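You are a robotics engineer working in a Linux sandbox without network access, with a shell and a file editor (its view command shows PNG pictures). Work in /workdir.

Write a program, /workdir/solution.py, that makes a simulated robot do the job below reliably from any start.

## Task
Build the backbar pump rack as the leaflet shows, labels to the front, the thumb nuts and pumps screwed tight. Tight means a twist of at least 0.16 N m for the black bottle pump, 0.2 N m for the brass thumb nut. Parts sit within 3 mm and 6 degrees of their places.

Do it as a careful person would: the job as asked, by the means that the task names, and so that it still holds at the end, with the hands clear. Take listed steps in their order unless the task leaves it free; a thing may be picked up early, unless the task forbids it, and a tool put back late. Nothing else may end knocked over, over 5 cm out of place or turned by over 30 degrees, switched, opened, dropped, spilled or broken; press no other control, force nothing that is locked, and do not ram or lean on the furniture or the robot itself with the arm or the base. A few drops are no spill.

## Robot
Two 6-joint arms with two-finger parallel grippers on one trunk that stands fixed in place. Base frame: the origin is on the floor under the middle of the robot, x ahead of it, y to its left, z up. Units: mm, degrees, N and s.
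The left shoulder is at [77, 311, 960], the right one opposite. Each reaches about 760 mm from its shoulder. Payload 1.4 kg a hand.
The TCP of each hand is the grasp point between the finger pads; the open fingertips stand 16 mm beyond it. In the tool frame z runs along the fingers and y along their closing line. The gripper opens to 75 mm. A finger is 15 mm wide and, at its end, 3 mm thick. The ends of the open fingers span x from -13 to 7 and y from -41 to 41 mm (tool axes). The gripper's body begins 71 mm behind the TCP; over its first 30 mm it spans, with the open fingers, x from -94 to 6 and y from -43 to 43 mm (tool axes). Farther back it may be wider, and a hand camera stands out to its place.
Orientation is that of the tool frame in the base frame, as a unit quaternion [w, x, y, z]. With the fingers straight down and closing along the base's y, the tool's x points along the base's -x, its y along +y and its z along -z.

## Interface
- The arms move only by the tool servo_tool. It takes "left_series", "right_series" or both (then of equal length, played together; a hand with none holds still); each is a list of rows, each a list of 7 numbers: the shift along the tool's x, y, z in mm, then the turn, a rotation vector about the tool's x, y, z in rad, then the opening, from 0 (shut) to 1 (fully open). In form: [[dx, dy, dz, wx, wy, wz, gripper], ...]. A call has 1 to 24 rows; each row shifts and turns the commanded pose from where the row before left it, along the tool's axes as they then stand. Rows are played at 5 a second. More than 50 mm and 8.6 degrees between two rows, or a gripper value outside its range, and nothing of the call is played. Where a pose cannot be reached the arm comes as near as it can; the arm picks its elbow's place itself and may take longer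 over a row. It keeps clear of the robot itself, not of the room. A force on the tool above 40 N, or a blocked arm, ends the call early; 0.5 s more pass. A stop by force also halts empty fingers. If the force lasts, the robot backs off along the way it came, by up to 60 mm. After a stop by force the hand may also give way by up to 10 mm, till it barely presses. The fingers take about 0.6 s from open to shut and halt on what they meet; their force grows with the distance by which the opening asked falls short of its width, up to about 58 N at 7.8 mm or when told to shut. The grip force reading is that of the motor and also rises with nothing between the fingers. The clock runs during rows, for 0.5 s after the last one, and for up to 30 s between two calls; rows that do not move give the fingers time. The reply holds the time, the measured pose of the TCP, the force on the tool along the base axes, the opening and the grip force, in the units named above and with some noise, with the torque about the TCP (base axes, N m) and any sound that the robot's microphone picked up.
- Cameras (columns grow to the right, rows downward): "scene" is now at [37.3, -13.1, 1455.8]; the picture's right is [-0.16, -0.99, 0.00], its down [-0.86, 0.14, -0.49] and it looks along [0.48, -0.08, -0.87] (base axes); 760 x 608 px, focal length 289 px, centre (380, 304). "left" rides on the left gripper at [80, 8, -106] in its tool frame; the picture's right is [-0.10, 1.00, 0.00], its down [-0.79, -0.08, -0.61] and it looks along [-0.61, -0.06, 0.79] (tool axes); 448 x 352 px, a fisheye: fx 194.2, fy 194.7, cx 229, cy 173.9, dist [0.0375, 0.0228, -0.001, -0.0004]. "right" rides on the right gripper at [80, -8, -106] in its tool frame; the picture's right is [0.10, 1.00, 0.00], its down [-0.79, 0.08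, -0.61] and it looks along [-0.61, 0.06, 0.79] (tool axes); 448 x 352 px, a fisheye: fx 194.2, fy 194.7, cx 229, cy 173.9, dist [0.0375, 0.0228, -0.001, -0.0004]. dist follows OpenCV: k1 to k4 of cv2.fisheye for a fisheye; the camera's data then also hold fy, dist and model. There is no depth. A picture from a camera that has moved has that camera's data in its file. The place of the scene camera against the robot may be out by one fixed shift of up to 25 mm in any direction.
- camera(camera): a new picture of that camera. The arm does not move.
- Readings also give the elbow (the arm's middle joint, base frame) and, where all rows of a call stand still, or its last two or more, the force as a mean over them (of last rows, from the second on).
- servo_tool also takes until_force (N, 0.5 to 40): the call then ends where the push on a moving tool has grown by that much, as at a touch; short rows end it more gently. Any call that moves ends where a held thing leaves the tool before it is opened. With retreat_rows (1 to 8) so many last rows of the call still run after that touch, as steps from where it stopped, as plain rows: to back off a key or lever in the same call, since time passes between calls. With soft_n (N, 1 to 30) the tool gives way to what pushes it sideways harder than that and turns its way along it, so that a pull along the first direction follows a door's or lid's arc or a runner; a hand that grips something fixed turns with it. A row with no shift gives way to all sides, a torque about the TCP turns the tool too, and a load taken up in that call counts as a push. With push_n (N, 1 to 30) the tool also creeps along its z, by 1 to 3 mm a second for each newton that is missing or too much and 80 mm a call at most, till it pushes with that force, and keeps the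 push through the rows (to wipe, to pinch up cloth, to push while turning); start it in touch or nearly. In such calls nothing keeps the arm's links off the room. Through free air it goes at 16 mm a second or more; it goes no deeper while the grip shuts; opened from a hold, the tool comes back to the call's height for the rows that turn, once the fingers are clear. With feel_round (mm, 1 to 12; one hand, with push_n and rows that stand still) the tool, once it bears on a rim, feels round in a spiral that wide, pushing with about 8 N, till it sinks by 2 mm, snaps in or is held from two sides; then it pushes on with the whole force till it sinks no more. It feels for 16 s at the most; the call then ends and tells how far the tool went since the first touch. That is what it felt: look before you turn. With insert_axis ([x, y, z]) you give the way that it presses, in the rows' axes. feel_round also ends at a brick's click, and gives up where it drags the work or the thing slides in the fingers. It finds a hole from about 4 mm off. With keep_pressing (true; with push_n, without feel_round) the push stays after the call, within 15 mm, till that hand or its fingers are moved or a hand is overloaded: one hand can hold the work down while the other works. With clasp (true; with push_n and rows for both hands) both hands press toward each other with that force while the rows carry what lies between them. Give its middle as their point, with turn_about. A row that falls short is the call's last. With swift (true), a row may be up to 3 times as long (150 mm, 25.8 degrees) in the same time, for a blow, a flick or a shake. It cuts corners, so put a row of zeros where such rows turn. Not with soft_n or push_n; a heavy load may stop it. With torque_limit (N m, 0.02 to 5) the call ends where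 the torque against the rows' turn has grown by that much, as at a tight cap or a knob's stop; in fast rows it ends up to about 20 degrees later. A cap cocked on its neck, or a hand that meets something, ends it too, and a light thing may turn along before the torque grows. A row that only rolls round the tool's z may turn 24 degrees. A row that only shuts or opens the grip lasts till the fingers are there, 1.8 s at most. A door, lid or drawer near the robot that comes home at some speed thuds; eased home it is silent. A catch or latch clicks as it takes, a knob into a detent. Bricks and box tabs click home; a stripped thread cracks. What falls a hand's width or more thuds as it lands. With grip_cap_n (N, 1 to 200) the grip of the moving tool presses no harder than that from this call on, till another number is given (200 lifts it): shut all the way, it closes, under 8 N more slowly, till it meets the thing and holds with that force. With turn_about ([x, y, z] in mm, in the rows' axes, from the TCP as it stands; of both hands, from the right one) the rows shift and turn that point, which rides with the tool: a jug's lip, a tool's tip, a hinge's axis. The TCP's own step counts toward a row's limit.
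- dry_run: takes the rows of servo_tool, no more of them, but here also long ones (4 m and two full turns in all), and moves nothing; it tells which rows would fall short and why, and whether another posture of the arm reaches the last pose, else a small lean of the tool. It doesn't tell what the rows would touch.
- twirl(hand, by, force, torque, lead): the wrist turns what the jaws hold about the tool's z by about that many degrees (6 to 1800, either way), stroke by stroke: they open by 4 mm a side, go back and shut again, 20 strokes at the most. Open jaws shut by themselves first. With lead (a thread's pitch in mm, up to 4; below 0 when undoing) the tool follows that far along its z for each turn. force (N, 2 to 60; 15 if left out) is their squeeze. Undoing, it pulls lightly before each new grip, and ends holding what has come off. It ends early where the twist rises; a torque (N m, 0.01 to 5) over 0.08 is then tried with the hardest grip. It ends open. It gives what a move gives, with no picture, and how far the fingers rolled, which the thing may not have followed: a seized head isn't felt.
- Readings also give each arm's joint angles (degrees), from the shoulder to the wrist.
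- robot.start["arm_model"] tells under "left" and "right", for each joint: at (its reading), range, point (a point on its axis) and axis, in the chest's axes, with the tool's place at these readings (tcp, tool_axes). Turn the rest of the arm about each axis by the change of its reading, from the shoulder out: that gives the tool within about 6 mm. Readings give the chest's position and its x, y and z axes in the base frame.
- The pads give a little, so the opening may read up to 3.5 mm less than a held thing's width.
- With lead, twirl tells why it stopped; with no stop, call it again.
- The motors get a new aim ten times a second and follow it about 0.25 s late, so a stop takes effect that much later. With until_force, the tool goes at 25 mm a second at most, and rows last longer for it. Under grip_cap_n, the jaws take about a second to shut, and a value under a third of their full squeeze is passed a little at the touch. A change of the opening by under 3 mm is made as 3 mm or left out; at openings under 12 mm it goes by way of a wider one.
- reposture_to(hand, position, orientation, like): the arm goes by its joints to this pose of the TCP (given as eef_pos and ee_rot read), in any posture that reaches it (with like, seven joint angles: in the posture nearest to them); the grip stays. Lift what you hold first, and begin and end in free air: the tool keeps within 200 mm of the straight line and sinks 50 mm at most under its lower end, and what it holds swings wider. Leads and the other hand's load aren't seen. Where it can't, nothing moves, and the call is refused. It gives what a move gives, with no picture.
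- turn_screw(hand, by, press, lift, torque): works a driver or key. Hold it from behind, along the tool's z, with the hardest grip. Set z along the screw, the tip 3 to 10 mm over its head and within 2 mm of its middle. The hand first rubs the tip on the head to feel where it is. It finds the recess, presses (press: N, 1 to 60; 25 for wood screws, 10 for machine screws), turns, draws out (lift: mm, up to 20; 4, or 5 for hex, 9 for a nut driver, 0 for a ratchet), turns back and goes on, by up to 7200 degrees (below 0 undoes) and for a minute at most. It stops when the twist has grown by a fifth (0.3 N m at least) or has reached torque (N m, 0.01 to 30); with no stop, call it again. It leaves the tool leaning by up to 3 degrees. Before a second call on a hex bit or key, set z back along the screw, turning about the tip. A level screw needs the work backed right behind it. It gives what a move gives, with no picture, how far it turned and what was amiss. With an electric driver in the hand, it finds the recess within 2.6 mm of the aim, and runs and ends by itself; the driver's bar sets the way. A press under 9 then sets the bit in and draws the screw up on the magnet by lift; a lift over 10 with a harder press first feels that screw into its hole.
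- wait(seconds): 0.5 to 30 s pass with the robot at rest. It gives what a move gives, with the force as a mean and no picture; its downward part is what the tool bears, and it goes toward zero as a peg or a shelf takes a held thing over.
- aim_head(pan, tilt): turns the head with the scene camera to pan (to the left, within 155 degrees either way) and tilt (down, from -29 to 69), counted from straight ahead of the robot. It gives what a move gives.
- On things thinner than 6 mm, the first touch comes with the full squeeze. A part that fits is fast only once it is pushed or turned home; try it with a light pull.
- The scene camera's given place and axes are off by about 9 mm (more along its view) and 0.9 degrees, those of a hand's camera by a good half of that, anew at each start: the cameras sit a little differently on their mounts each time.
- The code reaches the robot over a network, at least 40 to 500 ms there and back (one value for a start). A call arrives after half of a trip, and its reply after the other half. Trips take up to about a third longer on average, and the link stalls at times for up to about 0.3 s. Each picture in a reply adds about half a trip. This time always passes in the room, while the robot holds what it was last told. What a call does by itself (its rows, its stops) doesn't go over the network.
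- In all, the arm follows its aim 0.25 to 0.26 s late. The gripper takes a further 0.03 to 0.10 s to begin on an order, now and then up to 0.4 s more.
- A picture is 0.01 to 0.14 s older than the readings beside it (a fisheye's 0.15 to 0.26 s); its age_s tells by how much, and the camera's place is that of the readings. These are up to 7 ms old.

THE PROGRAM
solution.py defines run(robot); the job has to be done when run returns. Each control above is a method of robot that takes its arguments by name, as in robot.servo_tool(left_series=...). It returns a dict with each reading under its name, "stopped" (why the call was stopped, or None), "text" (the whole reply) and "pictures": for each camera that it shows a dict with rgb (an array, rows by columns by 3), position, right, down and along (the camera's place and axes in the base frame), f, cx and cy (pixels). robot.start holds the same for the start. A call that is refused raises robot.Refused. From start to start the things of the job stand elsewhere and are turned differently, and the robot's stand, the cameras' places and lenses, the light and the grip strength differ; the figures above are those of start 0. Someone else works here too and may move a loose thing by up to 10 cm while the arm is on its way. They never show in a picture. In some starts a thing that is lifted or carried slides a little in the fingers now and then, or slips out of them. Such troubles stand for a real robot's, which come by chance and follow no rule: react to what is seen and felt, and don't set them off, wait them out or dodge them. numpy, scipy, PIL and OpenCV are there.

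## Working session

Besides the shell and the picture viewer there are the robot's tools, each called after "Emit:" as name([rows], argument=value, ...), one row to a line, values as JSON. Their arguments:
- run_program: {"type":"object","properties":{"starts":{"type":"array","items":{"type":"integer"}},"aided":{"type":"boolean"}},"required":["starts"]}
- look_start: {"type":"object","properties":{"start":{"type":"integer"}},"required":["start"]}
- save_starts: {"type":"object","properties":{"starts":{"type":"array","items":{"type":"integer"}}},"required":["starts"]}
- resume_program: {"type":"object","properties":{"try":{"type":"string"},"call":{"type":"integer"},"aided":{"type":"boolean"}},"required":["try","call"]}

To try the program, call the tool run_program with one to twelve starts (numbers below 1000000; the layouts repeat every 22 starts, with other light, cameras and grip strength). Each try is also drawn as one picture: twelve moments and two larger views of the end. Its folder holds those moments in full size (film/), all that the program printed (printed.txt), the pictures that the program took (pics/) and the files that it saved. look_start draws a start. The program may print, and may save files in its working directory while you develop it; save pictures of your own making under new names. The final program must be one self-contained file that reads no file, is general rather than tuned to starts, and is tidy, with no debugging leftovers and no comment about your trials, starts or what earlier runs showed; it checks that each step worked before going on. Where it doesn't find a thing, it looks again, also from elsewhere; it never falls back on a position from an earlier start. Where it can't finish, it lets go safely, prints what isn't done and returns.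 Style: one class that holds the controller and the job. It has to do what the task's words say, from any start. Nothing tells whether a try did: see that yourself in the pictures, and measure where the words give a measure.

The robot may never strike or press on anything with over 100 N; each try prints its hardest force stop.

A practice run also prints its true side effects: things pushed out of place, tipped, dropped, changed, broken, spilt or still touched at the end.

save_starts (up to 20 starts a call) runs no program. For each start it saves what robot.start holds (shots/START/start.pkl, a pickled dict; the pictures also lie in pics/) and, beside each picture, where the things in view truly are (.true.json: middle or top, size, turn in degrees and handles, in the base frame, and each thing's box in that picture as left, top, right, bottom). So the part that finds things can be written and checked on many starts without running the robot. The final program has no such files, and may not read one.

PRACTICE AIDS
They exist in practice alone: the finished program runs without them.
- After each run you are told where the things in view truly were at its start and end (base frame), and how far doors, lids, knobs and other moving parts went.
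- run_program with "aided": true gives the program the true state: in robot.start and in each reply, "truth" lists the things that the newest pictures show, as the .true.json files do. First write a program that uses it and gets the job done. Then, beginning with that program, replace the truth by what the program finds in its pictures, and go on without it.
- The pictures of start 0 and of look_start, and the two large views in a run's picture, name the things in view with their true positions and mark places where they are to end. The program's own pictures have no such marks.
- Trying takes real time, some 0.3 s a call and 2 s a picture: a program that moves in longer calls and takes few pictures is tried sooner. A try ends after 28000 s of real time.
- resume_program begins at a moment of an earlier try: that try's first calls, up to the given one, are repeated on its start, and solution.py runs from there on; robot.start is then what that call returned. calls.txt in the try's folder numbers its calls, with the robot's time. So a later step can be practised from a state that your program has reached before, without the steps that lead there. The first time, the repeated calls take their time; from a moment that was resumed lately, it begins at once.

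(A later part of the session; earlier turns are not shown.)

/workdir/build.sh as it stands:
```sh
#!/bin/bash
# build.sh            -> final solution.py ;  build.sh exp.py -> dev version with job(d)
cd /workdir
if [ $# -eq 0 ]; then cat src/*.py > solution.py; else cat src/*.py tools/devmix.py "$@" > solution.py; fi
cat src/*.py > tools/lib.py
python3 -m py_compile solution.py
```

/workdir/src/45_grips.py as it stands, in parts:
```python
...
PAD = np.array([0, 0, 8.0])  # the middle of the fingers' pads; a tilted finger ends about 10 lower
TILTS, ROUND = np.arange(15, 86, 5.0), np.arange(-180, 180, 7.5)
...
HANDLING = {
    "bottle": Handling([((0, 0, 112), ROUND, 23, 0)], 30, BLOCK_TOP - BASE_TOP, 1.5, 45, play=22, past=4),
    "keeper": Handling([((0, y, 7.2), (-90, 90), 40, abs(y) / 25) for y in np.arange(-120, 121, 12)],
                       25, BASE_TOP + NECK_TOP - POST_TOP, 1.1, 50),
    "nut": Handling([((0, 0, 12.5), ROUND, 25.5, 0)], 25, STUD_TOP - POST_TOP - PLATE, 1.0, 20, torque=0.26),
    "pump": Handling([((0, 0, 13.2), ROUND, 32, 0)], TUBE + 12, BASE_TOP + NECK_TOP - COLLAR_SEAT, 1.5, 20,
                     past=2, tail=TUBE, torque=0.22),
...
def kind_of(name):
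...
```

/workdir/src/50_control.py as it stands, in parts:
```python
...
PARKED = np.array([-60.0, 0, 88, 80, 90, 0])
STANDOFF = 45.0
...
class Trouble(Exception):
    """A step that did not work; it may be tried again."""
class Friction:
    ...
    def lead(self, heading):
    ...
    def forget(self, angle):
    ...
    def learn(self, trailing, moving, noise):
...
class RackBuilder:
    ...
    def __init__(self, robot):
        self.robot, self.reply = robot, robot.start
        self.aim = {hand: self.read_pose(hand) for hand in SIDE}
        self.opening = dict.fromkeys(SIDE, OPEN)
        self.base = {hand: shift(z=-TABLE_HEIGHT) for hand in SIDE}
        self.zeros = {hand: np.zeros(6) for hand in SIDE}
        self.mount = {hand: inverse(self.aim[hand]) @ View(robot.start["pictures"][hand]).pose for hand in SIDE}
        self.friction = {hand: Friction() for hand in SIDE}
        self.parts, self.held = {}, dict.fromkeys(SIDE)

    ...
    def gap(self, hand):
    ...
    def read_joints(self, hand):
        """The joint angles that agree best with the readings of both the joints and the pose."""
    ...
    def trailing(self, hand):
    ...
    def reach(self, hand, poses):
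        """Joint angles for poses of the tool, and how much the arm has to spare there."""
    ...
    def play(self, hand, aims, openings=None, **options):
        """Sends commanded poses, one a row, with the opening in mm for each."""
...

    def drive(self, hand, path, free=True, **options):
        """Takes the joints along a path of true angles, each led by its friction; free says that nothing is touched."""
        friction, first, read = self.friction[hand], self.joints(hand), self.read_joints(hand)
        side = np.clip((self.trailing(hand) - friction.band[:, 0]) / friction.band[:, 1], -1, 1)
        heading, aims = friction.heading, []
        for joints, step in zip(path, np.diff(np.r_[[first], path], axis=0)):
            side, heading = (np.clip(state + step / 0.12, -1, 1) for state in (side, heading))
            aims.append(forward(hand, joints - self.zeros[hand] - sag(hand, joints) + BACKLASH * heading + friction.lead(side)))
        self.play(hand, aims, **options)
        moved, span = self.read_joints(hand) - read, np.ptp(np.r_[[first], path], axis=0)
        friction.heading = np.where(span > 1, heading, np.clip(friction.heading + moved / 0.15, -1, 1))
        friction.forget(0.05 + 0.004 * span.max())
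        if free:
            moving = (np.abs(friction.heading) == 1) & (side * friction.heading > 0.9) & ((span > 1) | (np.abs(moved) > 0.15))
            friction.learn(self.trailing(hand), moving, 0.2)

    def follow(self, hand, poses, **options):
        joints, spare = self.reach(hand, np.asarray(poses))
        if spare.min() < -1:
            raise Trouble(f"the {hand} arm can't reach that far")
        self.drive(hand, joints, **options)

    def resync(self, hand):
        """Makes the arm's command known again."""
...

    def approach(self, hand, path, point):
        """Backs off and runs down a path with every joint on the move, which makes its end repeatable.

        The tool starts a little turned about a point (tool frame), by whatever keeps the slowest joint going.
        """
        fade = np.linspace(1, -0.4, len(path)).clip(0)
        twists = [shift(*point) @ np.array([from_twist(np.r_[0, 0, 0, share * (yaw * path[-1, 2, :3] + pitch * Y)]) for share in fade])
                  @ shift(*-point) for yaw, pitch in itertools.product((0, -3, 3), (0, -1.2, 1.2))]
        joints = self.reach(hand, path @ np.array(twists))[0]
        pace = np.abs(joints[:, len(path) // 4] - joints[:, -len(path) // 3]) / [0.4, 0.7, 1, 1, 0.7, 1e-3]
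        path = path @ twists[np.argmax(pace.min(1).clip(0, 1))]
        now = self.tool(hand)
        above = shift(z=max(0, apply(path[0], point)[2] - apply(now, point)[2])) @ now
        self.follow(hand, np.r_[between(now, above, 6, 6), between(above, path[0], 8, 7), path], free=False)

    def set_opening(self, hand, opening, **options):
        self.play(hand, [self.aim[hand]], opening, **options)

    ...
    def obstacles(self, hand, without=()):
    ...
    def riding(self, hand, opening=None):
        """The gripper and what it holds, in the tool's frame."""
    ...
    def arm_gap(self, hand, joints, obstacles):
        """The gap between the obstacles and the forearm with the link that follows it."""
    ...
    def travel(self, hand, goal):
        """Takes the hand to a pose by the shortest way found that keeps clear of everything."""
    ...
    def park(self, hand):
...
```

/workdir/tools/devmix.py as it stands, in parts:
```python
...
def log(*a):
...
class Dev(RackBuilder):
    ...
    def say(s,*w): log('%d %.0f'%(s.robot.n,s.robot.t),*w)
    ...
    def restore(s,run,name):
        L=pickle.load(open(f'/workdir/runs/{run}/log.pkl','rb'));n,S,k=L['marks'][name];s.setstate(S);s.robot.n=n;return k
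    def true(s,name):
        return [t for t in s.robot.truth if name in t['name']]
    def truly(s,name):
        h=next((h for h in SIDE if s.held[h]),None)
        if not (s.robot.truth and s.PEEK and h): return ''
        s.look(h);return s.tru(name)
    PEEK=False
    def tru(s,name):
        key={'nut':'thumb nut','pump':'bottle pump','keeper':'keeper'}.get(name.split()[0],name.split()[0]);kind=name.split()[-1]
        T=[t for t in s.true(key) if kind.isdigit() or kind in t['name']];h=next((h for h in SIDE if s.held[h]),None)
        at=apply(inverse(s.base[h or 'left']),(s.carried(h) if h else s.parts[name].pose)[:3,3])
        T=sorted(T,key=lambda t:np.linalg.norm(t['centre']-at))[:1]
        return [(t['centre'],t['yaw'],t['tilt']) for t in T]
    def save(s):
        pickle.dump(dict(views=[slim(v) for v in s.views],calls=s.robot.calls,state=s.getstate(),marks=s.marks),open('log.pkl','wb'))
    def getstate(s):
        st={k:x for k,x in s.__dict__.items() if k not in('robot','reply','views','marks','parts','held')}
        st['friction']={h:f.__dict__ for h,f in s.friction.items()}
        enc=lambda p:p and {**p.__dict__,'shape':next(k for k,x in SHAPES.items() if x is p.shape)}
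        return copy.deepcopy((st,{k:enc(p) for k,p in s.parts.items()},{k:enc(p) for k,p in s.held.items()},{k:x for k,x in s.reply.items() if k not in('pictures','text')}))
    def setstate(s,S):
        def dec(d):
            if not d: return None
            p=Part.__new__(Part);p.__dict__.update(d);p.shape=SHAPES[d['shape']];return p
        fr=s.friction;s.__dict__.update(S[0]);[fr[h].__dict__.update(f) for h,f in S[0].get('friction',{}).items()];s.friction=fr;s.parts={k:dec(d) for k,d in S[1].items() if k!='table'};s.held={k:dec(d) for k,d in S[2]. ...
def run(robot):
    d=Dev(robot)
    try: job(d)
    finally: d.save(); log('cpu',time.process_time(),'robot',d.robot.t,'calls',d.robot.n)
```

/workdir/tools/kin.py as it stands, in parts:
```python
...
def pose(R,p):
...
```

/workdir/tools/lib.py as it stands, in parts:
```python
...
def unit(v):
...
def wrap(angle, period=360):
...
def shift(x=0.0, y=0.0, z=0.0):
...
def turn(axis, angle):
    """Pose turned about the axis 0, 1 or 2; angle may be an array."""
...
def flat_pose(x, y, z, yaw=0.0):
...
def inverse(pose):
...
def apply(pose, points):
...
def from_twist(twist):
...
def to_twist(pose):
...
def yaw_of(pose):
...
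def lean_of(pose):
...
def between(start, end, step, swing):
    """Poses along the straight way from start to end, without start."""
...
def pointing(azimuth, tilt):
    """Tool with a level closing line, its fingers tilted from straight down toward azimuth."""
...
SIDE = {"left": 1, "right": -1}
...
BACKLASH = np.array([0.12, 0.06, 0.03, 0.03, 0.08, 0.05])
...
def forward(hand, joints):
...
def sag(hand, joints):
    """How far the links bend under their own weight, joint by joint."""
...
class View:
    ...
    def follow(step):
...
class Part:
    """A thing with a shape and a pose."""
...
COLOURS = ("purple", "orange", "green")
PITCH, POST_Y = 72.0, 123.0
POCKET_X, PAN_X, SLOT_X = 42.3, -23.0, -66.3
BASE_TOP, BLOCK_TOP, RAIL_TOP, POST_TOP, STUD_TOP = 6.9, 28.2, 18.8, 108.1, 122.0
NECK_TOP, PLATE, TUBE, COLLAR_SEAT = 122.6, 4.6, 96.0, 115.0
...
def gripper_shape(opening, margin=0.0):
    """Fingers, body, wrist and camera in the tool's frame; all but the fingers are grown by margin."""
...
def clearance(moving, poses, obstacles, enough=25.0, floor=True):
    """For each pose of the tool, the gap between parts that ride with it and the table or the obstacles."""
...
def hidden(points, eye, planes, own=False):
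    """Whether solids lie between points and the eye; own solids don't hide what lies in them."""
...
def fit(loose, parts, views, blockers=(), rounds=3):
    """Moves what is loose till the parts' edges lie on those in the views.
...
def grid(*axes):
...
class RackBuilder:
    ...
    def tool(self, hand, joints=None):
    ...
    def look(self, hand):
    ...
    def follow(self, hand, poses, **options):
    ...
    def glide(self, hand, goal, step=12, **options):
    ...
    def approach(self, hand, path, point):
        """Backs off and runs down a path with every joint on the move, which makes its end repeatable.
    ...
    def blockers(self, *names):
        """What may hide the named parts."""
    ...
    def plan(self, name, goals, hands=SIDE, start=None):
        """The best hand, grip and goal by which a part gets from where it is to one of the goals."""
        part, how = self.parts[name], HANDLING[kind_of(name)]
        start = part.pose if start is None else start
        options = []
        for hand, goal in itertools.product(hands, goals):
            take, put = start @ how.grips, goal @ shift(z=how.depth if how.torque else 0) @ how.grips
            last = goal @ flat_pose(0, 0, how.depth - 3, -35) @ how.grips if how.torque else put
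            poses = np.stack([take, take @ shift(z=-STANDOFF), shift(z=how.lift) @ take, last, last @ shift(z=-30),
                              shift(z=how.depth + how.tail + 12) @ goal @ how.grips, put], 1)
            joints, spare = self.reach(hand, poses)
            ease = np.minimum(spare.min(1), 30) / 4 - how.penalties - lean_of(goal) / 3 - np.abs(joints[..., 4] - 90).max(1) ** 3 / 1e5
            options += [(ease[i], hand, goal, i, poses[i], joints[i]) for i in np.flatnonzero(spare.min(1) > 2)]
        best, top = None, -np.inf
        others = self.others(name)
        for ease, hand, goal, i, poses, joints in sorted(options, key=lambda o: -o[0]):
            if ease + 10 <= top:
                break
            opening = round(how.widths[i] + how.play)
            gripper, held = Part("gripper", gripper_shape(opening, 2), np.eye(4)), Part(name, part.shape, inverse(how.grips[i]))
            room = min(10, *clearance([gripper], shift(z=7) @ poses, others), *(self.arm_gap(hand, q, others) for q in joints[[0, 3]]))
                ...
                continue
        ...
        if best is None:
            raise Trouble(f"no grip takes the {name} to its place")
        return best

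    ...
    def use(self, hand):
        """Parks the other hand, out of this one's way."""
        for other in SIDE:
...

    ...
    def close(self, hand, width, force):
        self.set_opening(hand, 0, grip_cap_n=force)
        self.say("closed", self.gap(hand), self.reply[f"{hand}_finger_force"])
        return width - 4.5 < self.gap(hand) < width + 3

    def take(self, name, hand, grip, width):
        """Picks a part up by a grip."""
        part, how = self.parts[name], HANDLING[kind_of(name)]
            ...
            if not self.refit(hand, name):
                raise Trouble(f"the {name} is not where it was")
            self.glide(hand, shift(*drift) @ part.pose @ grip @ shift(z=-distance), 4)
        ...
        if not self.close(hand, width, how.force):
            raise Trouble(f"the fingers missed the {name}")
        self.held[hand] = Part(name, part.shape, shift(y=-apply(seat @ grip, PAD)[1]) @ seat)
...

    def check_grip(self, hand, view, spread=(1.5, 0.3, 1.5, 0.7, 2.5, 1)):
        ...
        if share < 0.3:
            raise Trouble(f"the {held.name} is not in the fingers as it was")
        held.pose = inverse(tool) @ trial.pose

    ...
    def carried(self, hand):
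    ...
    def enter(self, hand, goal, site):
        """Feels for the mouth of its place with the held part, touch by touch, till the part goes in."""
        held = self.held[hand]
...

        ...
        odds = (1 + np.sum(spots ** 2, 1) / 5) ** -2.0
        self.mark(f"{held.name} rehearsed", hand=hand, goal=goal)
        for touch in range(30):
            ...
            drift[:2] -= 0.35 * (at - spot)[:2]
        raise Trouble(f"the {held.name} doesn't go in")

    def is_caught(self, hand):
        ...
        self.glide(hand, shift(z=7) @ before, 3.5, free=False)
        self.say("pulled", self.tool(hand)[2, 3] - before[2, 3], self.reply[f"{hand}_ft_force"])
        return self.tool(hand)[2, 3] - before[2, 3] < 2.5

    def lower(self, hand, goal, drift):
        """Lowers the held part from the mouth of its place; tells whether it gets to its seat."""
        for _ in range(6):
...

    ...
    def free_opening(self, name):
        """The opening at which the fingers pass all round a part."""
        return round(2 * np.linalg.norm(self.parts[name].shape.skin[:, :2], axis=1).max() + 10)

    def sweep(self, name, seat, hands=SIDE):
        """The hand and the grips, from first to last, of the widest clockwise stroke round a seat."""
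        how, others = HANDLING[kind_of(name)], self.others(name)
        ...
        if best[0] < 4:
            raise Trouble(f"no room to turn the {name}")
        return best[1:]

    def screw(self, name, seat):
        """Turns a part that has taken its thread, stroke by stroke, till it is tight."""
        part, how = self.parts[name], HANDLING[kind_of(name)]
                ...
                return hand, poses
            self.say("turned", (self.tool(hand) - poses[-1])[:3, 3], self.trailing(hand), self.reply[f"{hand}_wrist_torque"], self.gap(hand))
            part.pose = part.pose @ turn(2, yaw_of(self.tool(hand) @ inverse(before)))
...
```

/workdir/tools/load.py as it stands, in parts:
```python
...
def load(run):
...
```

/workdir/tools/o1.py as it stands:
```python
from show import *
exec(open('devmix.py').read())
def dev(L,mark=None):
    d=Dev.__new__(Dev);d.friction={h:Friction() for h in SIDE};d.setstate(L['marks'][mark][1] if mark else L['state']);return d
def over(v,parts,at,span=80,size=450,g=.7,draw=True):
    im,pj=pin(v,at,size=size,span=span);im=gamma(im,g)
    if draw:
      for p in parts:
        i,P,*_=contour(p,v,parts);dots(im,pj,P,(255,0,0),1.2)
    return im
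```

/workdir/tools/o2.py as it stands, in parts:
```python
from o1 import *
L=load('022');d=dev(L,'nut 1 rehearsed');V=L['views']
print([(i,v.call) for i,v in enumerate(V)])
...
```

View /workdir/v/a.png

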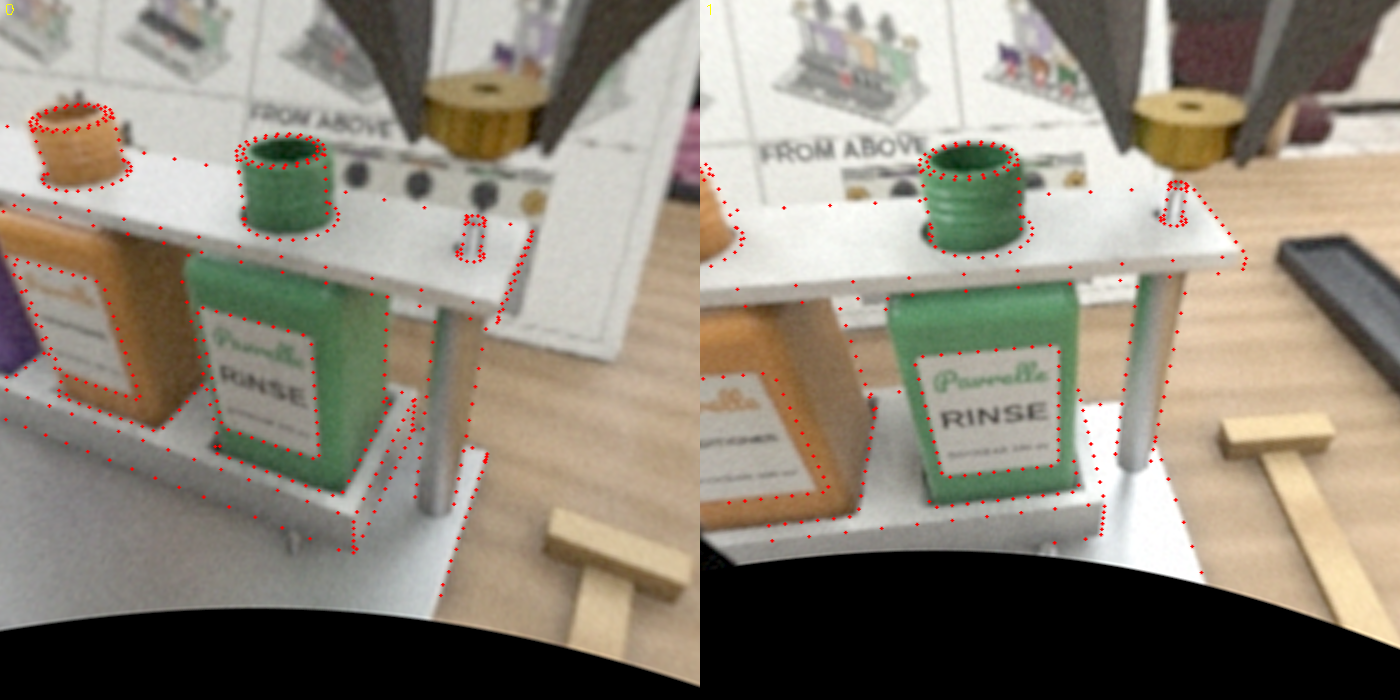

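```bash
cd /workdir; cat > tools/ex14.py <<'E'
def tr(d,n): return [(np.round(t['centre']-np.array([517,-158,740+119.2]),1),t['tilt']) for t in d.true(n)][0]
def job(d):
    k=d.restore('016_start1','nut hover');hand,goal=k['hand'],k['goal'];held=d.held[hand];H=inverse(held.pose)
    seat=shift(*goal[:3,3]);a0=yaw_of(goal)-10;fix=np.zeros(3);rng=np.random.default_rng(1)
    def at(): return to_twist(inverse(seat)@d.carried(hand))[:3]
    def down(x,y,z,free=False):
        d.approach(hand,seat@flat_pose(x+fix[0],y+fix[1],fix[2]+z+np.arange(14,-1,-2.),a0)@H,held.pose[:3,3]);return at()
    for i in range(2):
        m=down(-.5,-1.3,14);fix+=(1,.6)[i]*(np.array([-.5,-1.3,14])-m);log('air',m)
    for n in range(26):
        o=np.array([-.5,-1.3])+rng.uniform(-1.7,1.7,2)*(n>1)
        m=down(*o,5.5);d.look(hand);w=['aim',o,'got',m,*tr(d,'nut')];fix[:2]+=.25*(o-m[:2])
        if m[2]>8.3 or n%2:
            d.follow(hand,seat@flat_pose(*m[:2],6.5,a0-np.arange(5,41,5))@H,free=False);d.look(hand);w+=['twist',at(),*tr(d,'nut')]
        m=at();d.glide(hand,shift(z=12)@d.tool(hand),3,free=False);r=at()[2]-m[2];w+=['rise',r,d.reply[hand+'_ft_force'][2]]
        log(n,*w)
        if r<4:
            now=d.carried(hand);a=yaw_of(now)
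            d.follow(hand,flat_pose(*now[:2,3],now[2,3]+4,np.linspace(a,a0+25,9)[1:])@H,free=False);d.glide(hand,shift(z=12)@d.tool(hand),3,free=False);d.look(hand);log('   undone',at(),*tr(d,'nut'))
            if at()[2]<10.5: return
E
./build.sh tools/ex14.py
```

```text
(no output)
```

Emit:
resume_program(try="016_start1", call=156, aided=true)

```text
start 1: the program ran to its end; ended at 536 s after 171 calls; force stops 0; side effects: rack nut is still touched; picture: runs/023_start1/film.png
truly, at the start (base frame, mm): purple backbar bottle middle [544.0, 145.0, 801.0], turned -5.0 degrees; purple name tag middle [352.0, 23.0, 763.0], turned -97.0 degrees; orange backbar bottle middle [641.0, 284.0, 801.0], turned -100.0 degrees; orange name tag middle [343.0, -48.0, 763.0], turned -97.0 degrees; green backbar bottle middle [446.0, 326.0, 801.0], turned -152.0 degrees; green name tag middle [360.0, 95.0, 763.0], turned -97.0 degrees; white keeper plate middle [421.0, -215.0, 756.0], turned -2.0 degrees; black drip pan middle [566.0, -313.0, 748.0], turned 2.0 degrees; steel drip grate middle [507.0, -420.0, 752.0], turned -7.0 degrees; black bottle pump middle [379.0, 248.0, 816.0], turned -90.0 degrees; black bottle pump middle [454.0, 248.0, 816.0], turned -90.0 degrees; black bottle pump middle [529.0, 248.0, 816.0], turned -90.0 degrees; brass thumb nut middle [301.0, -325.0, 746.0], turned -99.0 degrees; brass thumb nut middle [356.0, -314.0, 746.0], turned -72.0 degrees; wooden plate rest middle [421.0, -215.0, 747.0], turned -92.0 degrees; small yellow t-shirt middle [438.0, 558.0, 770.0], its own corners (two of the hem, then the upper outer ends) [[422.0, 593.0, 748.0], [420.0, 566.0, 741.0], [352.0, 501.0, 741.0], [538.0, 587.0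, 741.0]], the middle of its top edge [463.0, 516.0, 741.0], 21% lying open
truly, at the end (base frame, mm): purple backbar bottle middle [516.0, 35.0, 809.0], turned -90.0 degrees; purple name tag middle [352.0, 23.0, 763.0], turned -97.0 degrees; orange backbar bottle middle [514.0, -37.0, 809.0], turned -92.0 degrees; orange name tag middle [343.0, -48.0, 763.0], turned -97.0 degrees; green backbar bottle middle [513.0, -109.0, 809.0], turned 89.0 degrees; green name tag middle [360.0, 95.0, 763.0], turned -97.0 degrees; white keeper plate middle [515.0, -36.0, 850.0], turned 89.0 degrees; black drip pan middle [566.0, -313.0, 748.0], turned 2.0 degrees; steel drip grate middle [507.0, -420.0, 752.0], turned -7.0 degrees; black bottle pump middle [379.0, 248.0, 816.0], turned -90.0 degrees; black bottle pump middle [454.0, 248.0, 816.0], turned -90.0 degrees; black bottle pump middle [529.0, 248.0, 816.0], turned -90.0 degrees; brass thumb nut middle [524.0, -153.0, 886.0], turned -46.0 degrees; brass thumb nut middle [356.0, -314.0, 746.0], turned -72.0 degrees; steel pump rack middle [472.0, -36.0, 801.0], turned -91.0 degrees; wooden plate rest middle [421.0, -215.0, 747.0], turned -92.0 degrees
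```

```bash
cd /workdir; cut -c1-200 runs/023*/log.txt | head -70
```

```text
air [-1.29 -1.36 10.07]
air [-0.36 -1.3  14.07]
0 aim [-0.5 -1.3] got [-0.8  -1.56  7.4 ] [0.  0.  5.8] 0 rise 7.88 -1.3
1 aim [-0.5 -1.3] got [-1.31 -0.85  7.27] [0.  0.  5.8] 0 twist [-1.15 -1.45  6.83] [0.  0.  5.8] 0 rise 0.5 -7.0
   undone [-1.85 -5.49 19.95] [-1.  -2.  19.8] 1
2 aim [-1.14 -1.56] got [-1.44 -1.74  9.38] [-1.   0.   8.8] 2 twist [-2.35 -1.77  6.69] [-2.  -1.   5.8] 0 rise 0.51 -8.5
   undone [-2.11 -4.   19.75] [-1.  -1.  18.8] 0
3 aim [ 0.61 -1.61] got [ 2.98 -0.78  9.96] [4.  1.  8.8] 1 twist [ 6.69 -2.03  6.22] [ 7.  -1.   4.8] 1 rise 5.24 -1.8
4 aim [-0.33 -2.91] got [ 4.32 -2.49  9.83] [ 5.  -1.   8.8] 1 twist [ 8.25 -3.61  5.97] [ 9.  -3.   4.8] 2 rise 3.73 -2.8
   undone [ 6.42 -5.58 20.56] [ 7.  -3.  19.8] 2
5 aim [ 0.36 -1.17] got [3.37 0.23 9.76] [4.  1.  8.8] 1 twist [ 7.56 -0.41  5.19] [8.  0.  4.8] 4 rise 3.79 -2.8
   undone [ 7.63 -2.53 22.64] [ 8.   0.  21.8] 5
6 aim [-1.08 -0.32] got [-2.85 -1.88  6.98] [-3.  -1.   5.8] 0 rise 4.6 -1.7
7 aim [-1.17 -1.46] got [-1.11  0.36 10.23] [ 0.  -1.   9.8] 1 twist [6.6  1.46 6.46] [6.  2.  5.8] 2 rise 4.06 -2.7
8 aim [-1.74 -1.63] got [-2.91 -1.6   7.36] [-3.  -1.   5.8] 0 rise 4.8 -1.8
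9 aim [-1.51 -2.11] got [-0.92 -0.1  10.12] [ 0.  -1.   9.8] 1 twist [6.36 1.14 6.16] [7.  2.  5.8] 2 rise 4.0 -2.6
10 aim [ 0.35 -2.05] got [ 0.73 -2.17 10.08] [ 1.  -2.   9.8] 0 twist [ 7.52 -2.33  6.13] [ 7.  -2.   5.8] 1 rise 3.61 -2.1
   undone [ 8.92 -4.34 23.34] [10.  -3.  21.8] 1
11 aim [-0.55  0.33] got [1.52 0.63 9.97] [1.  1.  8.8] 0 twist [7.05 0.9  5.91] [7.  1.  4.8] 1 rise 3.62 -2.1
   undone [ 7.46 -0.18 22.51] [ 8.   1.  21.8] 1
12 aim [ 1.07 -0.54] got [ 0.99  0.5  10.05] [1.  1.  8.8] 1 twist [7.29 1.58 5.86] [7.  2.  4.8] 2 rise 3.38 -3.0
   undone [ 7.47  1.38 21.01] [ 8.   3.  19.8] 2
13 aim [-0.36 -2.06] got [ 1.94 -0.64 10.38] [ 2.  -1.   8.8] 2 twist [7.56 0.93 5.72] [7.  1.  4.8] 2 rise 3.97 -3.4
   undone [ 9.42  0.24 23.95] [10.   1.  22.8] 3
14 aim [-1.65  0.3 ] got [-1.12  1.83 10.26] [-1.   2.   8.8] 2 twist [5.79 5.35 5.95] [5.  6.  4.8] 2 rise 3.65 -2.2
   undone [ 6.42  5.54 22.39] [ 7.   7.  20.8] 3
15 aim [-0.45 -2.61] got [ 0.62 -1.41 10.2 ] [ 0.  -2.   9.8] 3 twist [8.22 0.14 6.16] [7.  0.  4.8] 2 rise 3.6 -2.4
   undone [ 9.87  0.43 27.65] [11.   1.  26.8] 3
16 aim [-0.08 -0.36] got [-2.47 -1.28  7.77] [-3.  -1.   5.8] 0 rise 6.16 -2.1
17 aim [-0.12  0.12] got [-2.82 -1.42  7.47] [-3.  -1.   5.8] 0 twist [-2.01 -1.04  7.13] [-3.  -1.   5.8] 0 rise 0.6 -8.7
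   undone [-6.   -2.99 20.67] [-5.  -2.  18.8] 1
18 aim [-2.07 -1.2 ] got [-4.71 -1.78  8.09] [-5.  -2.   5.8] 0 rise 5.22 -2.9
19 aim [-0.64 -2.79] got [-0.79 -2.35 11.05] [-1.  -3.   9.8] 1 twist [ 5.67 -1.13  6.81] [ 5.  -2.   5.8] 2 rise 3.96 -2.7
   undone [ 8.49 -0.57 28.27] [ 9.   0.  26.8] 2
20 aim [-0.02 -0.1 ] got [-0.61  0.68 11.13] [-1.   0.   9.8] 1 twist [5.06 2.23 7.04] [4.  2.  5.8] 2 rise 3.77 -1.6
   undone [ 4.61  5.94 24.93] [ 5.   7.  22.8] 1
21 aim [-0.18 -2.12] got [-0.09 -0.65 10.82] [ 0.  -1.   8.8] 1 twist [5.7  1.53 7.13] [4.  1.  5.8] 1 rise 3.14 -1.9
   undone [ 2.04  3.77 20.96] [ 3.   4.  18.8] 1
22 aim [ 0.66 -1.27] got [ 2.49  1.21 11.04] [2.  0.  8.8] 1 twist [6.35 3.86 6.59] [5.  3.  4.8] 2 rise 3.96 -2.9
   undone [ 4.32  8.56 25.95] [ 5.   9.  23.8] 2
23 aim [-0.46 -0.44] got [ 1.39  1.81 10.93] [1.  0.  8.8] 2 twist [5.92 4.62 6.28] [4.  4.  4.8] 3 rise 3.97 -2.2
   undone [ 5.21  6.11 26.2 ] [ 6.   6.  24.8] 3
24 aim [-1.7  -0.21] got [-4.53 -0.76  7.99] [-5.  -2.   5.8] 0 rise 5.79 -1.6
25 aim [ 0.12 -0.32] got [ 1.1  -0.   10.77] [ 1.  -1.   9.8] 1 twist [6.52 2.48 6.41] [4.  2.  4.8] 3 rise 3.82 -2.8
   undone [ 6.14  5.5  28.  ] [ 7.   5.  26.8] 3
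cpu 2.84 robot 535.5 calls 327
```

```bash
cd /workdir
python3 - <<'E'
import re
p='src/50_control.py';s=open(p).read()
a=s.index('    def drive(');b=s.index('    def follow(')
s=s[:a]+'''    def drive(self, hand, path, free=True, **options):
        """Takes the joints along a path of true angles, each led by its friction; free says that nothing is touched."""
        friction, first, read = self.friction[hand], self.joints(hand), self.read_joints(hand)
        side = np.clip((self.trailing(hand) - friction.band[:, 0]) / friction.band[:, 1], -1, 1)
        heading, run, aims = friction.heading, np.zeros(6), []
        for joints, step in zip(path, np.diff(np.r_[[first], path], axis=0)):
            side, heading = (np.clip(state + step / 0.12, -1, 1) for state in (side, heading))
            run = np.clip(run + step / 0.3, -1, 1)
            aims.append(forward(hand, joints - self.zeros[hand] - sag(hand, joints) + BACKLASH * heading + friction.lead(side)))
        friction.forget(0.05 + 0.004 * np.ptp(np.r_[[first], path], axis=0).max())
        self.play(hand, aims, **options)
        moving = (np.abs(run) > 0.9) & (run * side > 0.8)
        friction.heading = np.where(moving, np.sign(run), np.clip(friction.heading + (self.read_joints(hand) - read) / 0.15, -1, 1))
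        if free:
            friction.learn(self.trailing(hand), moving, 0.2)

'''+s[b:]
a=s.index('    def approach(');b=s.index('    def set_opening(')
s=s[:a]+'''    def approach(self, hand, goal, point, free=True):
        """Backs off upward and comes down to a pose with every joint on the move, which makes its end repeatable.

        The tool starts a little turned about a point (tool frame), by whatever keeps the slowest joint going.
        Gives how far that point ends from its aim.
        """
        path, fade = shift(z=np.arange(14.0, -1, -2)) @ goal, np.linspace(1, -0.4, 8).clip(0)
        twists = [shift(*point) @ np.array([from_twist(np.r_[0, 0, 0, share * (yaw * goal[2, :3] + pitch * Y)]) for share in fade])
                  @ shift(*-point) for yaw, pitch in itertools.product((0, -3, 3), (0, -1.2, 1.2))]
        joints = self.reach(hand, path @ np.array(twists))[0]
        pace = np.abs(joints[:, 2] - joints[:, -3]) / [0.4, 0.7, 1, 1, 0.7, 1e-3]
        path = path @ twists[np.argmax(pace.min(1).clip(0, 1))]
        now = self.tool(hand)
        above = shift(z=max(0, apply(path[0], point)[2] - apply(now, point)[2])) @ now
        self.friction[hand].forget(0.18 * free)
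        self.follow(hand, np.r_[between(now, above, 6, 6), between(above, path[0], 8, 7), path], free=free)
        return apply(self.tool(hand), point) - apply(goal, point)

'''+s[b:]
s=s.replace("self.parts, self.held = {}, dict.fromkeys(SIDE)","self.parts, self.held, self.built = {}, dict.fromkeys(SIDE), [\"rack\"]")
open(p,'w').write(s)

p='src/45_grips.py';s=open(p).read()
s=s.replace('STUD_TOP - POST_TOP - PLATE, 1.0, 20, torque=0.26','STUD_TOP - POST_TOP - PLATE, 1.0, 40, torque=0.26').replace('BASE_TOP + NECK_TOP - COLLAR_SEAT, 1.5, 20,','BASE_TOP + NECK_TOP - COLLAR_SEAT, 1.2, 40,')
s+='''JITTER = (0.25, 0.25, 0.25, 0.05, 0.05, 0.05)  # how far one picture's camera may be from where it is reckoned


def copy_of(part):
    return Part(part.name, part.shape, part.pose)


def landing_spots(slack):
    """Where to try a part, ahead of and beside the middle of its place, the likeliest first.

    The camera judges distance worst, and a part that is pressed on a rim slides ahead by itself.
    """
    spots = grid(1.5 * np.arange(-3, 4), 0.9 * np.arange(-2, 3)) * max(slack, 1)
    spots = spots[np.argsort(np.linalg.norm(spots / [2.2, 1], axis=1) + 0.01 * spots[:, 0])]
    return np.r_[spots[:1], spots[:5], spots[:21]] - [max(0, 2.2 - 1.2 * slack), 0]


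'''
open(p,'w').write(s)
E
cat > src/70_handling.py <<'E'

    # -------------------------------------------------------------- keeping track

    def match(self, names, views, spread, carried=()):
        """Moves parts together to where the views show them; tells whether they were seen there."""
        trials, views = [copy_of(self.parts[name]) for name in names], [copy.copy(view) for view in views]
        loose = [(trials, trials[0].pose, spread)] + [([v], shift(*v.pose[:3, 3]), JITTER) for v in views if len(views) > 1]
        share, count, doubt = fit(loose, trials, views, self.blockers(*names) + list(carried))
        self.say("match", names[0], len(views), share, count.sum(), to_twist(inverse(self.parts[names[0]].pose) @ trials[0].pose), doubt[:3])
        seen = share @ count > 0.3 * count.sum() and count.sum() > 8
        for trial in trials * bool(seen):
            self.parts[trial.name].pose = trial.pose
        return seen

    def carried(self, hand):
        return self.tool(hand) @ self.held[hand].pose

    def check_grip(self, hand, view):
        """Sees how the held part sits in the fingers; it slides down and swings more readily than it shifts."""
        held, tool = self.held[hand], view.pose @ inverse(view.mount)
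        trial = Part(held.name, held.shape, tool @ held.taken)
        frame = flat_pose(*apply(tool, PAD), yaw_of(tool))
        (share,), (count,), doubt = fit([([trial], frame, (0.4, 0.4, 2, 0.6, 2.5, 0.6))], [trial], [view], self.blockers())
        self.say("in hand", held.name, share, count, to_twist(inverse(frame) @ trial.pose @ inverse(tool @ held.taken) @ frame), doubt, self.gap(hand))
        if share < 0.3:
            raise Trouble(f"the {held.name} is not in the fingers as it was")
        held.pose = inverse(tool) @ trial.pose

    def sight(self, hand, host):
        """Looks at the held part, at the rack and at the part of it that is worked on."""
        view, carried = self.look(hand), []
        if self.held[hand]:
            self.check_grip(hand, view)
            carried = [Part("load", self.held[hand].shape, self.carried(hand))]
        self.match(self.built, [view], (1.2, 1.2, 0.6, 0.12, 0.12, 0.4), carried)
        if host != "rack":
            self.match([host], [view], (0.6, 0.6, 0.2, 0.2, 0.2, 0.7), carried)
        self.judge(hand)
        return view

    def side_views(self, hand, name, pose):
        """Pictures of a part from either side of the line of sight that the hand will have at a pose."""
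        spot, others = apply(pose, PAD), self.obstacles(hand)
        azimuth, tilt, distance = grid(ROUND[::2], (10, 25, 40, 55), (55, 90)).T
        poses = shift(*spot) @ pointing(azimuth, tilt) @ shift(z=-distance)
        joints, spare = self.reach(hand, poses)
        eyes, ahead = apply(poses, self.mount[hand][:3, 3]), unit(spot - apply(pose, self.mount[hand][:3, 3]))
        across = np.cross(ahead, unit(spot - eyes))
        worth = 170 * np.linalg.norm(across, axis=1) / np.linalg.norm(spot - eyes, axis=1)
        worth -= np.abs(joints - self.reach(hand, pose)[0]).max(1) / 180 + np.abs(joints[:, 4] - 90) ** 3 / 2e6
        planes, chosen = np.concatenate([p.planes(3) for p in others if p.name != name]), []
        for side in (1, -1):
            chosen += itertools.islice((i for i in np.argsort(-worth) if spare[i] > 8 and side * across[i, 2] > 0.25
                                        and not hidden(spot[None], eyes[i], planes, own=True)[0]
                                        and clearance(self.riding(hand), poses[[i]], others)[0] > 18
                                        and self.arm_gap(hand, joints[i], others) > 10), 1)
        views = []
        for i in sorted(chosen, key=lambda i: np.abs(joints[i] - self.joints(hand)).max()):
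            self.travel(hand, poses[i])
            views.append(self.look(hand))
        return views

    # -------------------------------------------------------------- taking

    def plan(self, name, host, seats, hands=SIDE):
        """The best hand, grip and seat by which a part gets from where it is to one of its seats on the host."""
        part, how, options = self.parts[name], HANDLING[kind_of(name)], []
        for hand, seat in itertools.product(hands, seats):
            goal = self.parts[host].pose @ seat
            take, put = part.pose @ how.grips, goal @ shift(z=how.depth if how.torque else 0) @ how.grips
            last = goal @ flat_pose(0, 0, how.depth - 3, -45) @ how.grips if how.torque else put
            poses = np.stack([take, take @ shift(z=-STANDOFF), shift(z=how.lift) @ take, last, last @ shift(z=-30),
                              shift(z=how.depth + how.tail + 18) @ goal @ how.grips, put], 1)
            joints, spare = self.reach(hand, poses)
            ease = np.minimum(spare.min(1), 30) / 4 - how.penalties - lean_of(seat) / 3 - np.abs(joints[..., 4] - 90).max(1) ** 3 / 1e5
            options += [(ease[i], hand, seat, i, poses[i], joints[i]) for i in np.flatnonzero(spare.min(1) > 2)]
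        best, top, others = None, -np.inf, self.others(name)
        for ease, hand, seat, i, poses, joints in sorted(options, key=lambda o: -o[0]):
            if ease + 10 <= top:
                break
            gripper = Part("gripper", gripper_shape(round(how.widths[i] + how.play), 2), np.eye(4))
            room = min(10, *clearance([gripper], shift(z=7) @ poses, others), *(self.arm_gap(hand, q, others) for q in joints[[0, 3]]))
            if (room > 1 and ease + room > top and clearance([gripper], poses[[0, 1, 3, 4]], others).min() > 0.5
                    and self.can_close(Part(name, part.shape, inverse(how.grips[i])), how.widths[i])):
                best, top = (hand, how.grips[i], how.widths[i], seat), ease + room
                self.report = np.array([top, room, self.reach(hand, poses)[1].min()])
        if best is None:
            raise Trouble(f"no grip takes the {name} to its place")
        return best

    @staticmethod
    def can_close(held, width):
        return clearance([Part("gripper", gripper_shape(round(width + 4)), np.eye(4))], [np.eye(4)], [held], floor=False)[0] > 0.5

    def use(self, hand):
        """Parks the other hand, out of this one's way."""
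        for other in SIDE:
            if other != hand and np.abs(self.joints(other) - PARKED).max() > 6:
                self.park(other)

    def close(self, hand, width, force):
        self.set_opening(hand, 0, grip_cap_n=force)
        self.say("closed", self.gap(hand), self.reply[f"{hand}_finger_force"])
        return width - 4.5 < self.gap(hand) < width + 3

    def take(self, name, hand, grip, width):
        """Picks a part up by a grip."""
        part, how = self.parts[name], HANDLING[kind_of(name)]
        self.say("plan", name, hand, self.report, yaw_of(part.pose @ grip @ turn(2, 180)), 180 - lean_of(grip))
        self.use(hand)
        self.opening[hand] = width + how.play
        views = self.side_views(hand, name, part.pose @ grip)
        self.travel(hand, shift(z=15) @ part.pose @ grip @ shift(z=-25))
        views.append(self.look(hand))
        if not self.match([name], views, (2, 2, 1, 0.1, 0.1, 2)):
            raise Trouble(f"the {name} is not where it was")
        self.say("neared", self.approach(hand, shift(z=8) @ part.pose @ grip, PAD))
        if not self.match([name], views + [self.look(hand)], (1, 1, 1, 0.1, 0.1, 1)):
            raise Trouble(f"the {name} is not where it was")
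        for _ in range(4):
            miss = self.approach(hand, part.pose @ grip, PAD)
            self.say("neared", miss)
            if np.linalg.norm(miss) < 2:
                break
        seat = inverse(self.tool(hand)) @ part.pose
        if not self.close(hand, width, how.force):
            raise Trouble(f"the fingers missed the {name}")
        held = self.held[hand] = Part(name, part.shape, shift(y=-apply(seat @ grip, PAD)[1]) @ seat)
        held.taken = held.pose
        del self.parts[name]
        self.glide(hand, shift(z=how.lift) @ self.tool(hand), 8)
        self.check_grip(hand, self.look(hand))

    # -------------------------------------------------------------- putting

    def move_part(self, hand, pose, step=3, **options):
        self.glide(hand, pose @ inverse(self.held[hand].pose), step, **options)

    def enter(self, hand, host, seat):
        """Feels for the mouth of its place with the held part, touch by touch, till the part goes in."""
        held = self.held[hand]
        how = HANDLING[kind_of(held.name)]

        def descend(spot, height):
            goal = shift(*apply(turn(2, yaw_of(self.tool(hand)) + 180), np.r_[spot, how.depth + height])) @ self.parts[host].pose @ seat
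            return self.approach(hand, goal @ inverse(held.pose), held.pose[:3, 3], free=height > 0)

        for touch, spot in enumerate(landing_spots(how.slack)):
            for rehearsal in range(0 if touch % 2 else 4):
                miss = descend(spot, 5 if touch or rehearsal else 8)
                self.say("rehearsed", miss)
                self.sight(hand, host)
                if (touch or rehearsal) and np.linalg.norm(miss) < 0.7 + 0.6 * how.slack * (rehearsal + 1):
                    break
            if touch == 0:
                self.mark(f"{held.name} rehearsed", hand=hand, host=host, seat=seat)
            descend(spot, -4)
            at = (self.carried(hand) - self.parts[host].pose @ seat)[:3, 3] - how.depth * Z
            self.say("touched", spot, at, self.truly(held.name))
            if self.take_thread(hand) if how.torque else at[2] < -1.2 and self.lower(hand, self.parts[host].pose @ seat):
                return
        raise Trouble(f"the {held.name} doesn't go in")

    def take_thread(self, hand):
        """Twists the held part, and tries by a light pull whether its thread has taken."""
        start = self.carried(hand)
        self.follow(hand, shift(z=-2) @ start @ turn(2, np.arange(-5, -46, -5.0)) @ inverse(self.held[hand].pose), free=False)
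        twisted = self.carried(hand)
        self.say("twisted", (twisted - start)[:3, 3], self.truly(self.held[hand].name))
        if np.linalg.norm((twisted - start)[:2, 3]) > 4.5:
            return False
        self.move_part(hand, shift(z=10) @ twisted, 3.5, free=False)
        rise = (self.carried(hand) - twisted)[2, 3]
        self.say("pulled", rise, self.reply[f"{hand}_ft_force"])
        return rise < 2.2

    def lower(self, hand, goal):
        """Lowers the held part from the mouth of its place; tells whether it gets to its seat."""
        for _ in range(6):
            now = self.carried(hand)
            height = max(now[2, 3] - goal[2, 3] - 7, -2.5)
            self.move_part(hand, shift(*(now - goal)[:2, 3] / 2, height) @ goal, 2, free=False)
            left = (self.carried(hand) - goal)[2, 3]
            self.say("lowered", height, to_twist(inverse(goal) @ self.carried(hand)), self.trailing(hand))
            if left < 1.2 or left > now[2, 3] - goal[2, 3] - 1.5:
                break
        return left < 2.8

    def relax(self, hand):
        """Takes the push or pull off what the hand is on, so that it doesn't spring away when it opens."""
        self.drive(hand, [self.joints(hand)], free=False)

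    def let_go(self, hand, opening):
        held = self.held[hand]
        self.relax(hand)
        self.parts[held.name], self.held[hand] = Part(held.name, held.shape, self.carried(hand)), None
        self.set_opening(hand, opening)

    def withdraw(self, hand):
        self.glide(hand, shift(z=6) @ self.tool(hand) @ shift(z=-30), 8)

    def put(self, name, host, seats):
        how = HANDLING[kind_of(name)]
        hand, grip, width, seat = self.plan(name, host, seats)
        self.take(name, hand, grip, width)

        def over(height):
            return shift(z=how.depth + height) @ self.parts[host].pose @ seat @ inverse(self.held[hand].pose)

        self.travel(hand, over(how.tail + 12 if how.tail else 22))
        self.sight(hand, host)
        if how.tail:
            for height in (how.tail + 6, how.tail - 20, 22):
                self.glide(hand, over(height), 6)
        self.enter(hand, host, seat)
        self.let_go(hand, width + how.play)
        self.withdraw(hand)
        part = self.parts[name]
        view = self.sight(hand, host)
        goal = self.parts[host].pose @ seats[0]
        part.pose = goal @ flat_pose(0, 0, (how.depth - 3) * bool(how.torque), yaw_of(inverse(goal) @ part.pose))
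        self.match([name], [view], (0.7, 0.7, 1.5, 0.7, 0.7, 1.5))
        self.built.append(name)

    # -------------------------------------------------------------- screwing

    def free_opening(self, name):
        """The opening at which the fingers pass all round a part."""
        return round(2 * np.linalg.norm(self.parts[name].shape.skin[:, :2], axis=1).max() + 10)

    def sweep(self, name, seat, hands=SIDE):
        """The hand and the grips, from first to last, of the widest clockwise stroke round a seat."""
        how, others = HANDLING[kind_of(name)], self.others(name)
        gripper = Part("gripper", gripper_shape(self.free_opening(name), 3), np.eye(4))
        best = (0, None, None)
        for hand, row in itertools.product(hands, range(2, len(TILTS))):
            poses = seat @ how.grips[row::len(TILTS)][::-1]
            joints, spare = self.reach(hand, np.stack([poses, shift(z=15) @ poses], 1))
            good = (spare.min(1) > 6) & (np.abs(joints[:, 0, 4] - 90) < 68)
            if good.sum() > best[0]:
                good[good] = clearance([gripper], shift(z=3) @ poses[good], others) > 2.5
                good[good] = [self.arm_gap(hand, q, others) > 3 for q in joints[good, 0]]
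                runs = ndimage.label(good)[0]
                run = runs == np.argmax(np.bincount(runs, good))
                if good.any() and min(run.sum(), 19) > best[0]:
                    best = (min(run.sum(), 19), hand, inverse(seat) @ poses[run][max(run.sum() - 19, 0) // 2:][:19])
        if best[0] < 4:
            raise Trouble(f"no room to turn the {name}")
        return best[1:]

    def screw(self, name, host, seat):
        """Turns a part that has taken its thread, stroke by stroke, till it is tight."""
        part, how = self.parts[name], HANDLING[kind_of(name)]
        hand, grips = self.sweep(name, shift(*(self.parts[host].pose @ seat)[:3, 3]))
        self.use(hand)
        self.opening[hand] = self.free_opening(name)

        def stroke():
            axis = (self.parts[host].pose @ seat)[:3, 3]
            poses = shift(*axis[:2], max(axis[2], part.pose[2, 3] - 1)) @ grips
            first = next(i for i, pose in enumerate(poses)
                         if i == len(poses) - 2 or self.can_close(Part(name, part.shape, inverse(pose) @ part.pose), how.widths[0]))
            return poses[first:]

        self.travel(hand, stroke()[0] @ shift(z=-32))
        self.glide(hand, stroke()[0], 5)
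        for count in range(30):
            view = self.sight(hand, host)
            self.match([name], [view], (0.2, 0.2, 1, 0, 0, 4))
            poses = stroke()
            self.say("stroke", count, len(poses), (self.tool(hand) - poses[0])[:3, 3], (part.pose - self.parts[host].pose @ seat)[2, 3], yaw_of(part.pose), self.tru(name), self.tru("rack"))
            if np.linalg.norm((self.tool(hand) - poses[0])[:3, 3]) > 2.5:
                self.say("neared", self.approach(hand, poses[0], PAD))
            self.mark(f"{name} stroke {count}", hand=hand, grips=grips, seat=seat, host=host)
            self.close(hand, how.widths[0], 20)
            before = self.tool(hand)
            path = shift(z=np.linspace(-0.5, -2, len(poses)))[1:] @ poses[1:] @ inverse(poses[0]) @ before
            try:
                self.follow(hand, path, free=False, torque_limit=how.torque)
            except Trouble:
                self.say(self.reply["text"][:300], yaw_of(self.tool(hand) @ inverse(before)), self.reply[f"{hand}_wrist_torque"], self.truly(name))
                self.set_opening(hand, self.free_opening(name))
                return hand, poses
            self.say("turned", (self.tool(hand) - path[-1])[:3, 3], self.trailing(hand), self.reply[f"{hand}_wrist_torque"], self.reply[f"{hand}_ft_force"], self.gap(hand))
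            part.pose = part.pose @ turn(2, yaw_of(self.tool(hand) @ inverse(before)))
            self.relax(hand)
            self.set_opening(hand, self.free_opening(name))
            self.follow(hand, stroke()[::-1])

    def mark(self, name, **values):
        pass

    def truly(self, name):
        pass

    def judge(self, hand):
        pass


E
python3 - <<'E'
p='/workdir/tools/devmix.py';s=open(p).read()
a=s.index('    def truly(');b=s.index('    def save(')
s=s[:a]+'''    PEEK=False
    def truly(s,name):
        if not (s.robot.truth and s.PEEK): return ''
        h=next((h for h in SIDE if s.held[h]),None) or max(SIDE,key=lambda h:np.abs(s.joints(h)-PARKED).max())
        s.look(h);return s.tru(name)
    MID={'nut':(0,0,6.3),'pump':(-5.6,0,-27),'bottle':(0,0,61.3),'keeper':(0,0,2.3),'pan':(0,0,7.8),'grate':(0,0,12.3),'tag':(0,0,18),'rack':(0,0,61)}
    def pick(s,name,pose):
        w=name.split();key={'nut':'thumb nut','pump':'bottle pump','keeper':'keeper','rack':'pump rack','pan':'drip pan'}.get(w[0],w[0]);kind=w[-1]
        T=[t for t in s.true(key) if kind.isdigit() or kind in t['name']]
        at=apply(inverse(s.base['left']),pose[:3,3])
        return min(T,key=lambda t:np.linalg.norm(t['centre']-at)) if T else None
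    def where(s,name):
        h=next((h for h in SIDE if s.held[h] and s.held[h].name==name),None)
        return s.carried(h) if h else s.parts[name].pose
    def tru(s,name):
        if not s.robot.truth: return ''
        t=s.pick(name,s.where(name));return t and '<%d %d %d y%d t%d>'%(*t['centre'],t['yaw'],t['tilt'])
    def judge(s,hand):
        """true minus estimated place of the held part against the rack"""
        if not (s.robot.truth and s.held[hand]): return
        n=s.held[hand].name;t=s.pick(n,s.carried(hand));r=s.pick('rack',s.parts['rack'].pose)
        if not(t and r): return
        R=flat_pose(*(r['centre']-61*Z),r['yaw']+90);e=inverse(s.parts['rack'].pose)@s.carried(hand)
        log('   ERR',n,(apply(inverse(R),t['centre'])-apply(e,s.MID[kind_of(n)])).round(1),'tilt',t['tilt'],round(lean_of(e),1),'az',round(wrap(yaw_of(s.tool(hand))+180)),'rack',r['centre'],r['yaw'])
'''+s[b:]
s=s.replace("fr=s.friction;s.__dict__","s.built=['rack'];fr=s.friction;s.__dict__")
open(p,'w').write(s)
E
cat > tools/ex13.py <<'E'
def job(d):
    d.restore('013_start1','keeper');d.PEEK=True;d.built=['rack','keeper']+[c+' bottle' for c in COLOURS]
    for h in SIDE: d.friction[h].forget(.3)
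    d.park('left');d.park('right')
    for h in SIDE: d.resync(h)
    for name,host,seat in (('nut 1','rack',shift(POCKET_X,-POST_Y,POST_TOP+PLATE)),('pump 1','orange bottle',shift(0,0,COLLAR_SEAT-BASE_TOP))):
        d.put(name,host,list(seat@turn(2,np.arange(0,360,30))));d.mark(name+' on',seat=seat)
        hand,poses=d.screw(name,host,seat);d.look(hand);log('tight',d.tru(name),d.trailing(hand));d.mark(name+' tight',hand=hand,poses=poses,seat=seat)
        d.withdraw(hand);d.resync(hand);d.look(hand);log(d.tru(name))
E
./build.sh tools/ex13.py; cd tools; cat > t3.py <<'E'
from o1 import *
print(landing_spots(1.0).T)
L=load('013_start1');d=dev(L,'keeper');d.opening={h:75 for h in SIDE}
import time
seat=shift(POCKET_X,-POST_Y,POST_TOP+PLATE)
for name,host,seat in (('nut 1','rack',shift(POCKET_X,-POST_Y,POST_TOP+PLATE)),('pump 1','orange bottle',shift(0,0,COLLAR_SEAT-BASE_TOP))):
  t=time.time();hand,grip,width,seat=d.plan(name,host,list(seat@turn(2,np.arange(0,360,30))));print(hand,d.report,time.time()-t)
  P=d.parts[name].pose@grip;print('grip',wrap(yaw_of(P)+180),180-lean_of(P),d.reach(hand,P))
  d.travel=lambda h,p:print(wrap(yaw_of(p)+180),180-lean_of(p),p[:3,3]-P[:3,3],d.reach(h,p));d.look=lambda h:0
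  d.side_views(hand,name,P);print(time.time()-t)
E
python3 t3.py
```

```text
[[-1.  -1.  -2.5  0.5 -1.  -1.  -1.  -2.5  0.5 -1.  -1.  -2.5 -2.5  0.5  0.5 -4.   2.  -4.  -4.   2.   2.  -1.  -1.  -2.5 -2.5  0.5  0.5]
 [ 0.   0.   0.   0.   0.9 -0.9  0.   0.   0.   0.9 -0.9 -0.9  0.9  0.9 -0.9  0.   0.   0.9 -0.9 -0.9  0.9 -1.8  1.8 -1.8  1.8 -1.8  1.8]]
right [15.67  8.81 30.1 ] 0.9714064598083496
grip -52.493921455321924 40.00000000108378 (array([ 10.02,  12.68, 159.71, -12.48, 124.65,  55.57]), np.float64(30.097324681779014))
-15.0 10.000000000000028 [-6.09 -1.61 48.04] (array([ -6.72,   7.18, 139.8 ,  24.29,  91.71,   7.88]), np.float64(69.90742876123784))
-105.0 10.000000000000028 [ 5.6   5.15 48.04] (array([ -7.71,   8.73, 137.66,  36.02, 100.26,  97.18]), np.float64(36.507312983523775))
0.9824001789093018
left [16.08  9.05 49.71] 0.23194503784179688
grip -0.46750316372015277 44.99999998876578 (array([  9.78,   7.94, 134.89,  -6.19,  96.85,   7.16]), np.float64(80.21064323297418))
30.0 10.000000000000028 [-2.61 -4.82 48.51] (array([ 7.02, 27.58, 85.92, 59.75, 95.95, 37.2 ]), np.float64(56.491472035959006))
-30.0 10.000000000000028 [-2.61  4.73 48.51] (array([  7.72,  27.36,  86.31,  58.23,  86.18, -21.38]), np.float64(59.53457268529719))
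0.25664806365966797
```

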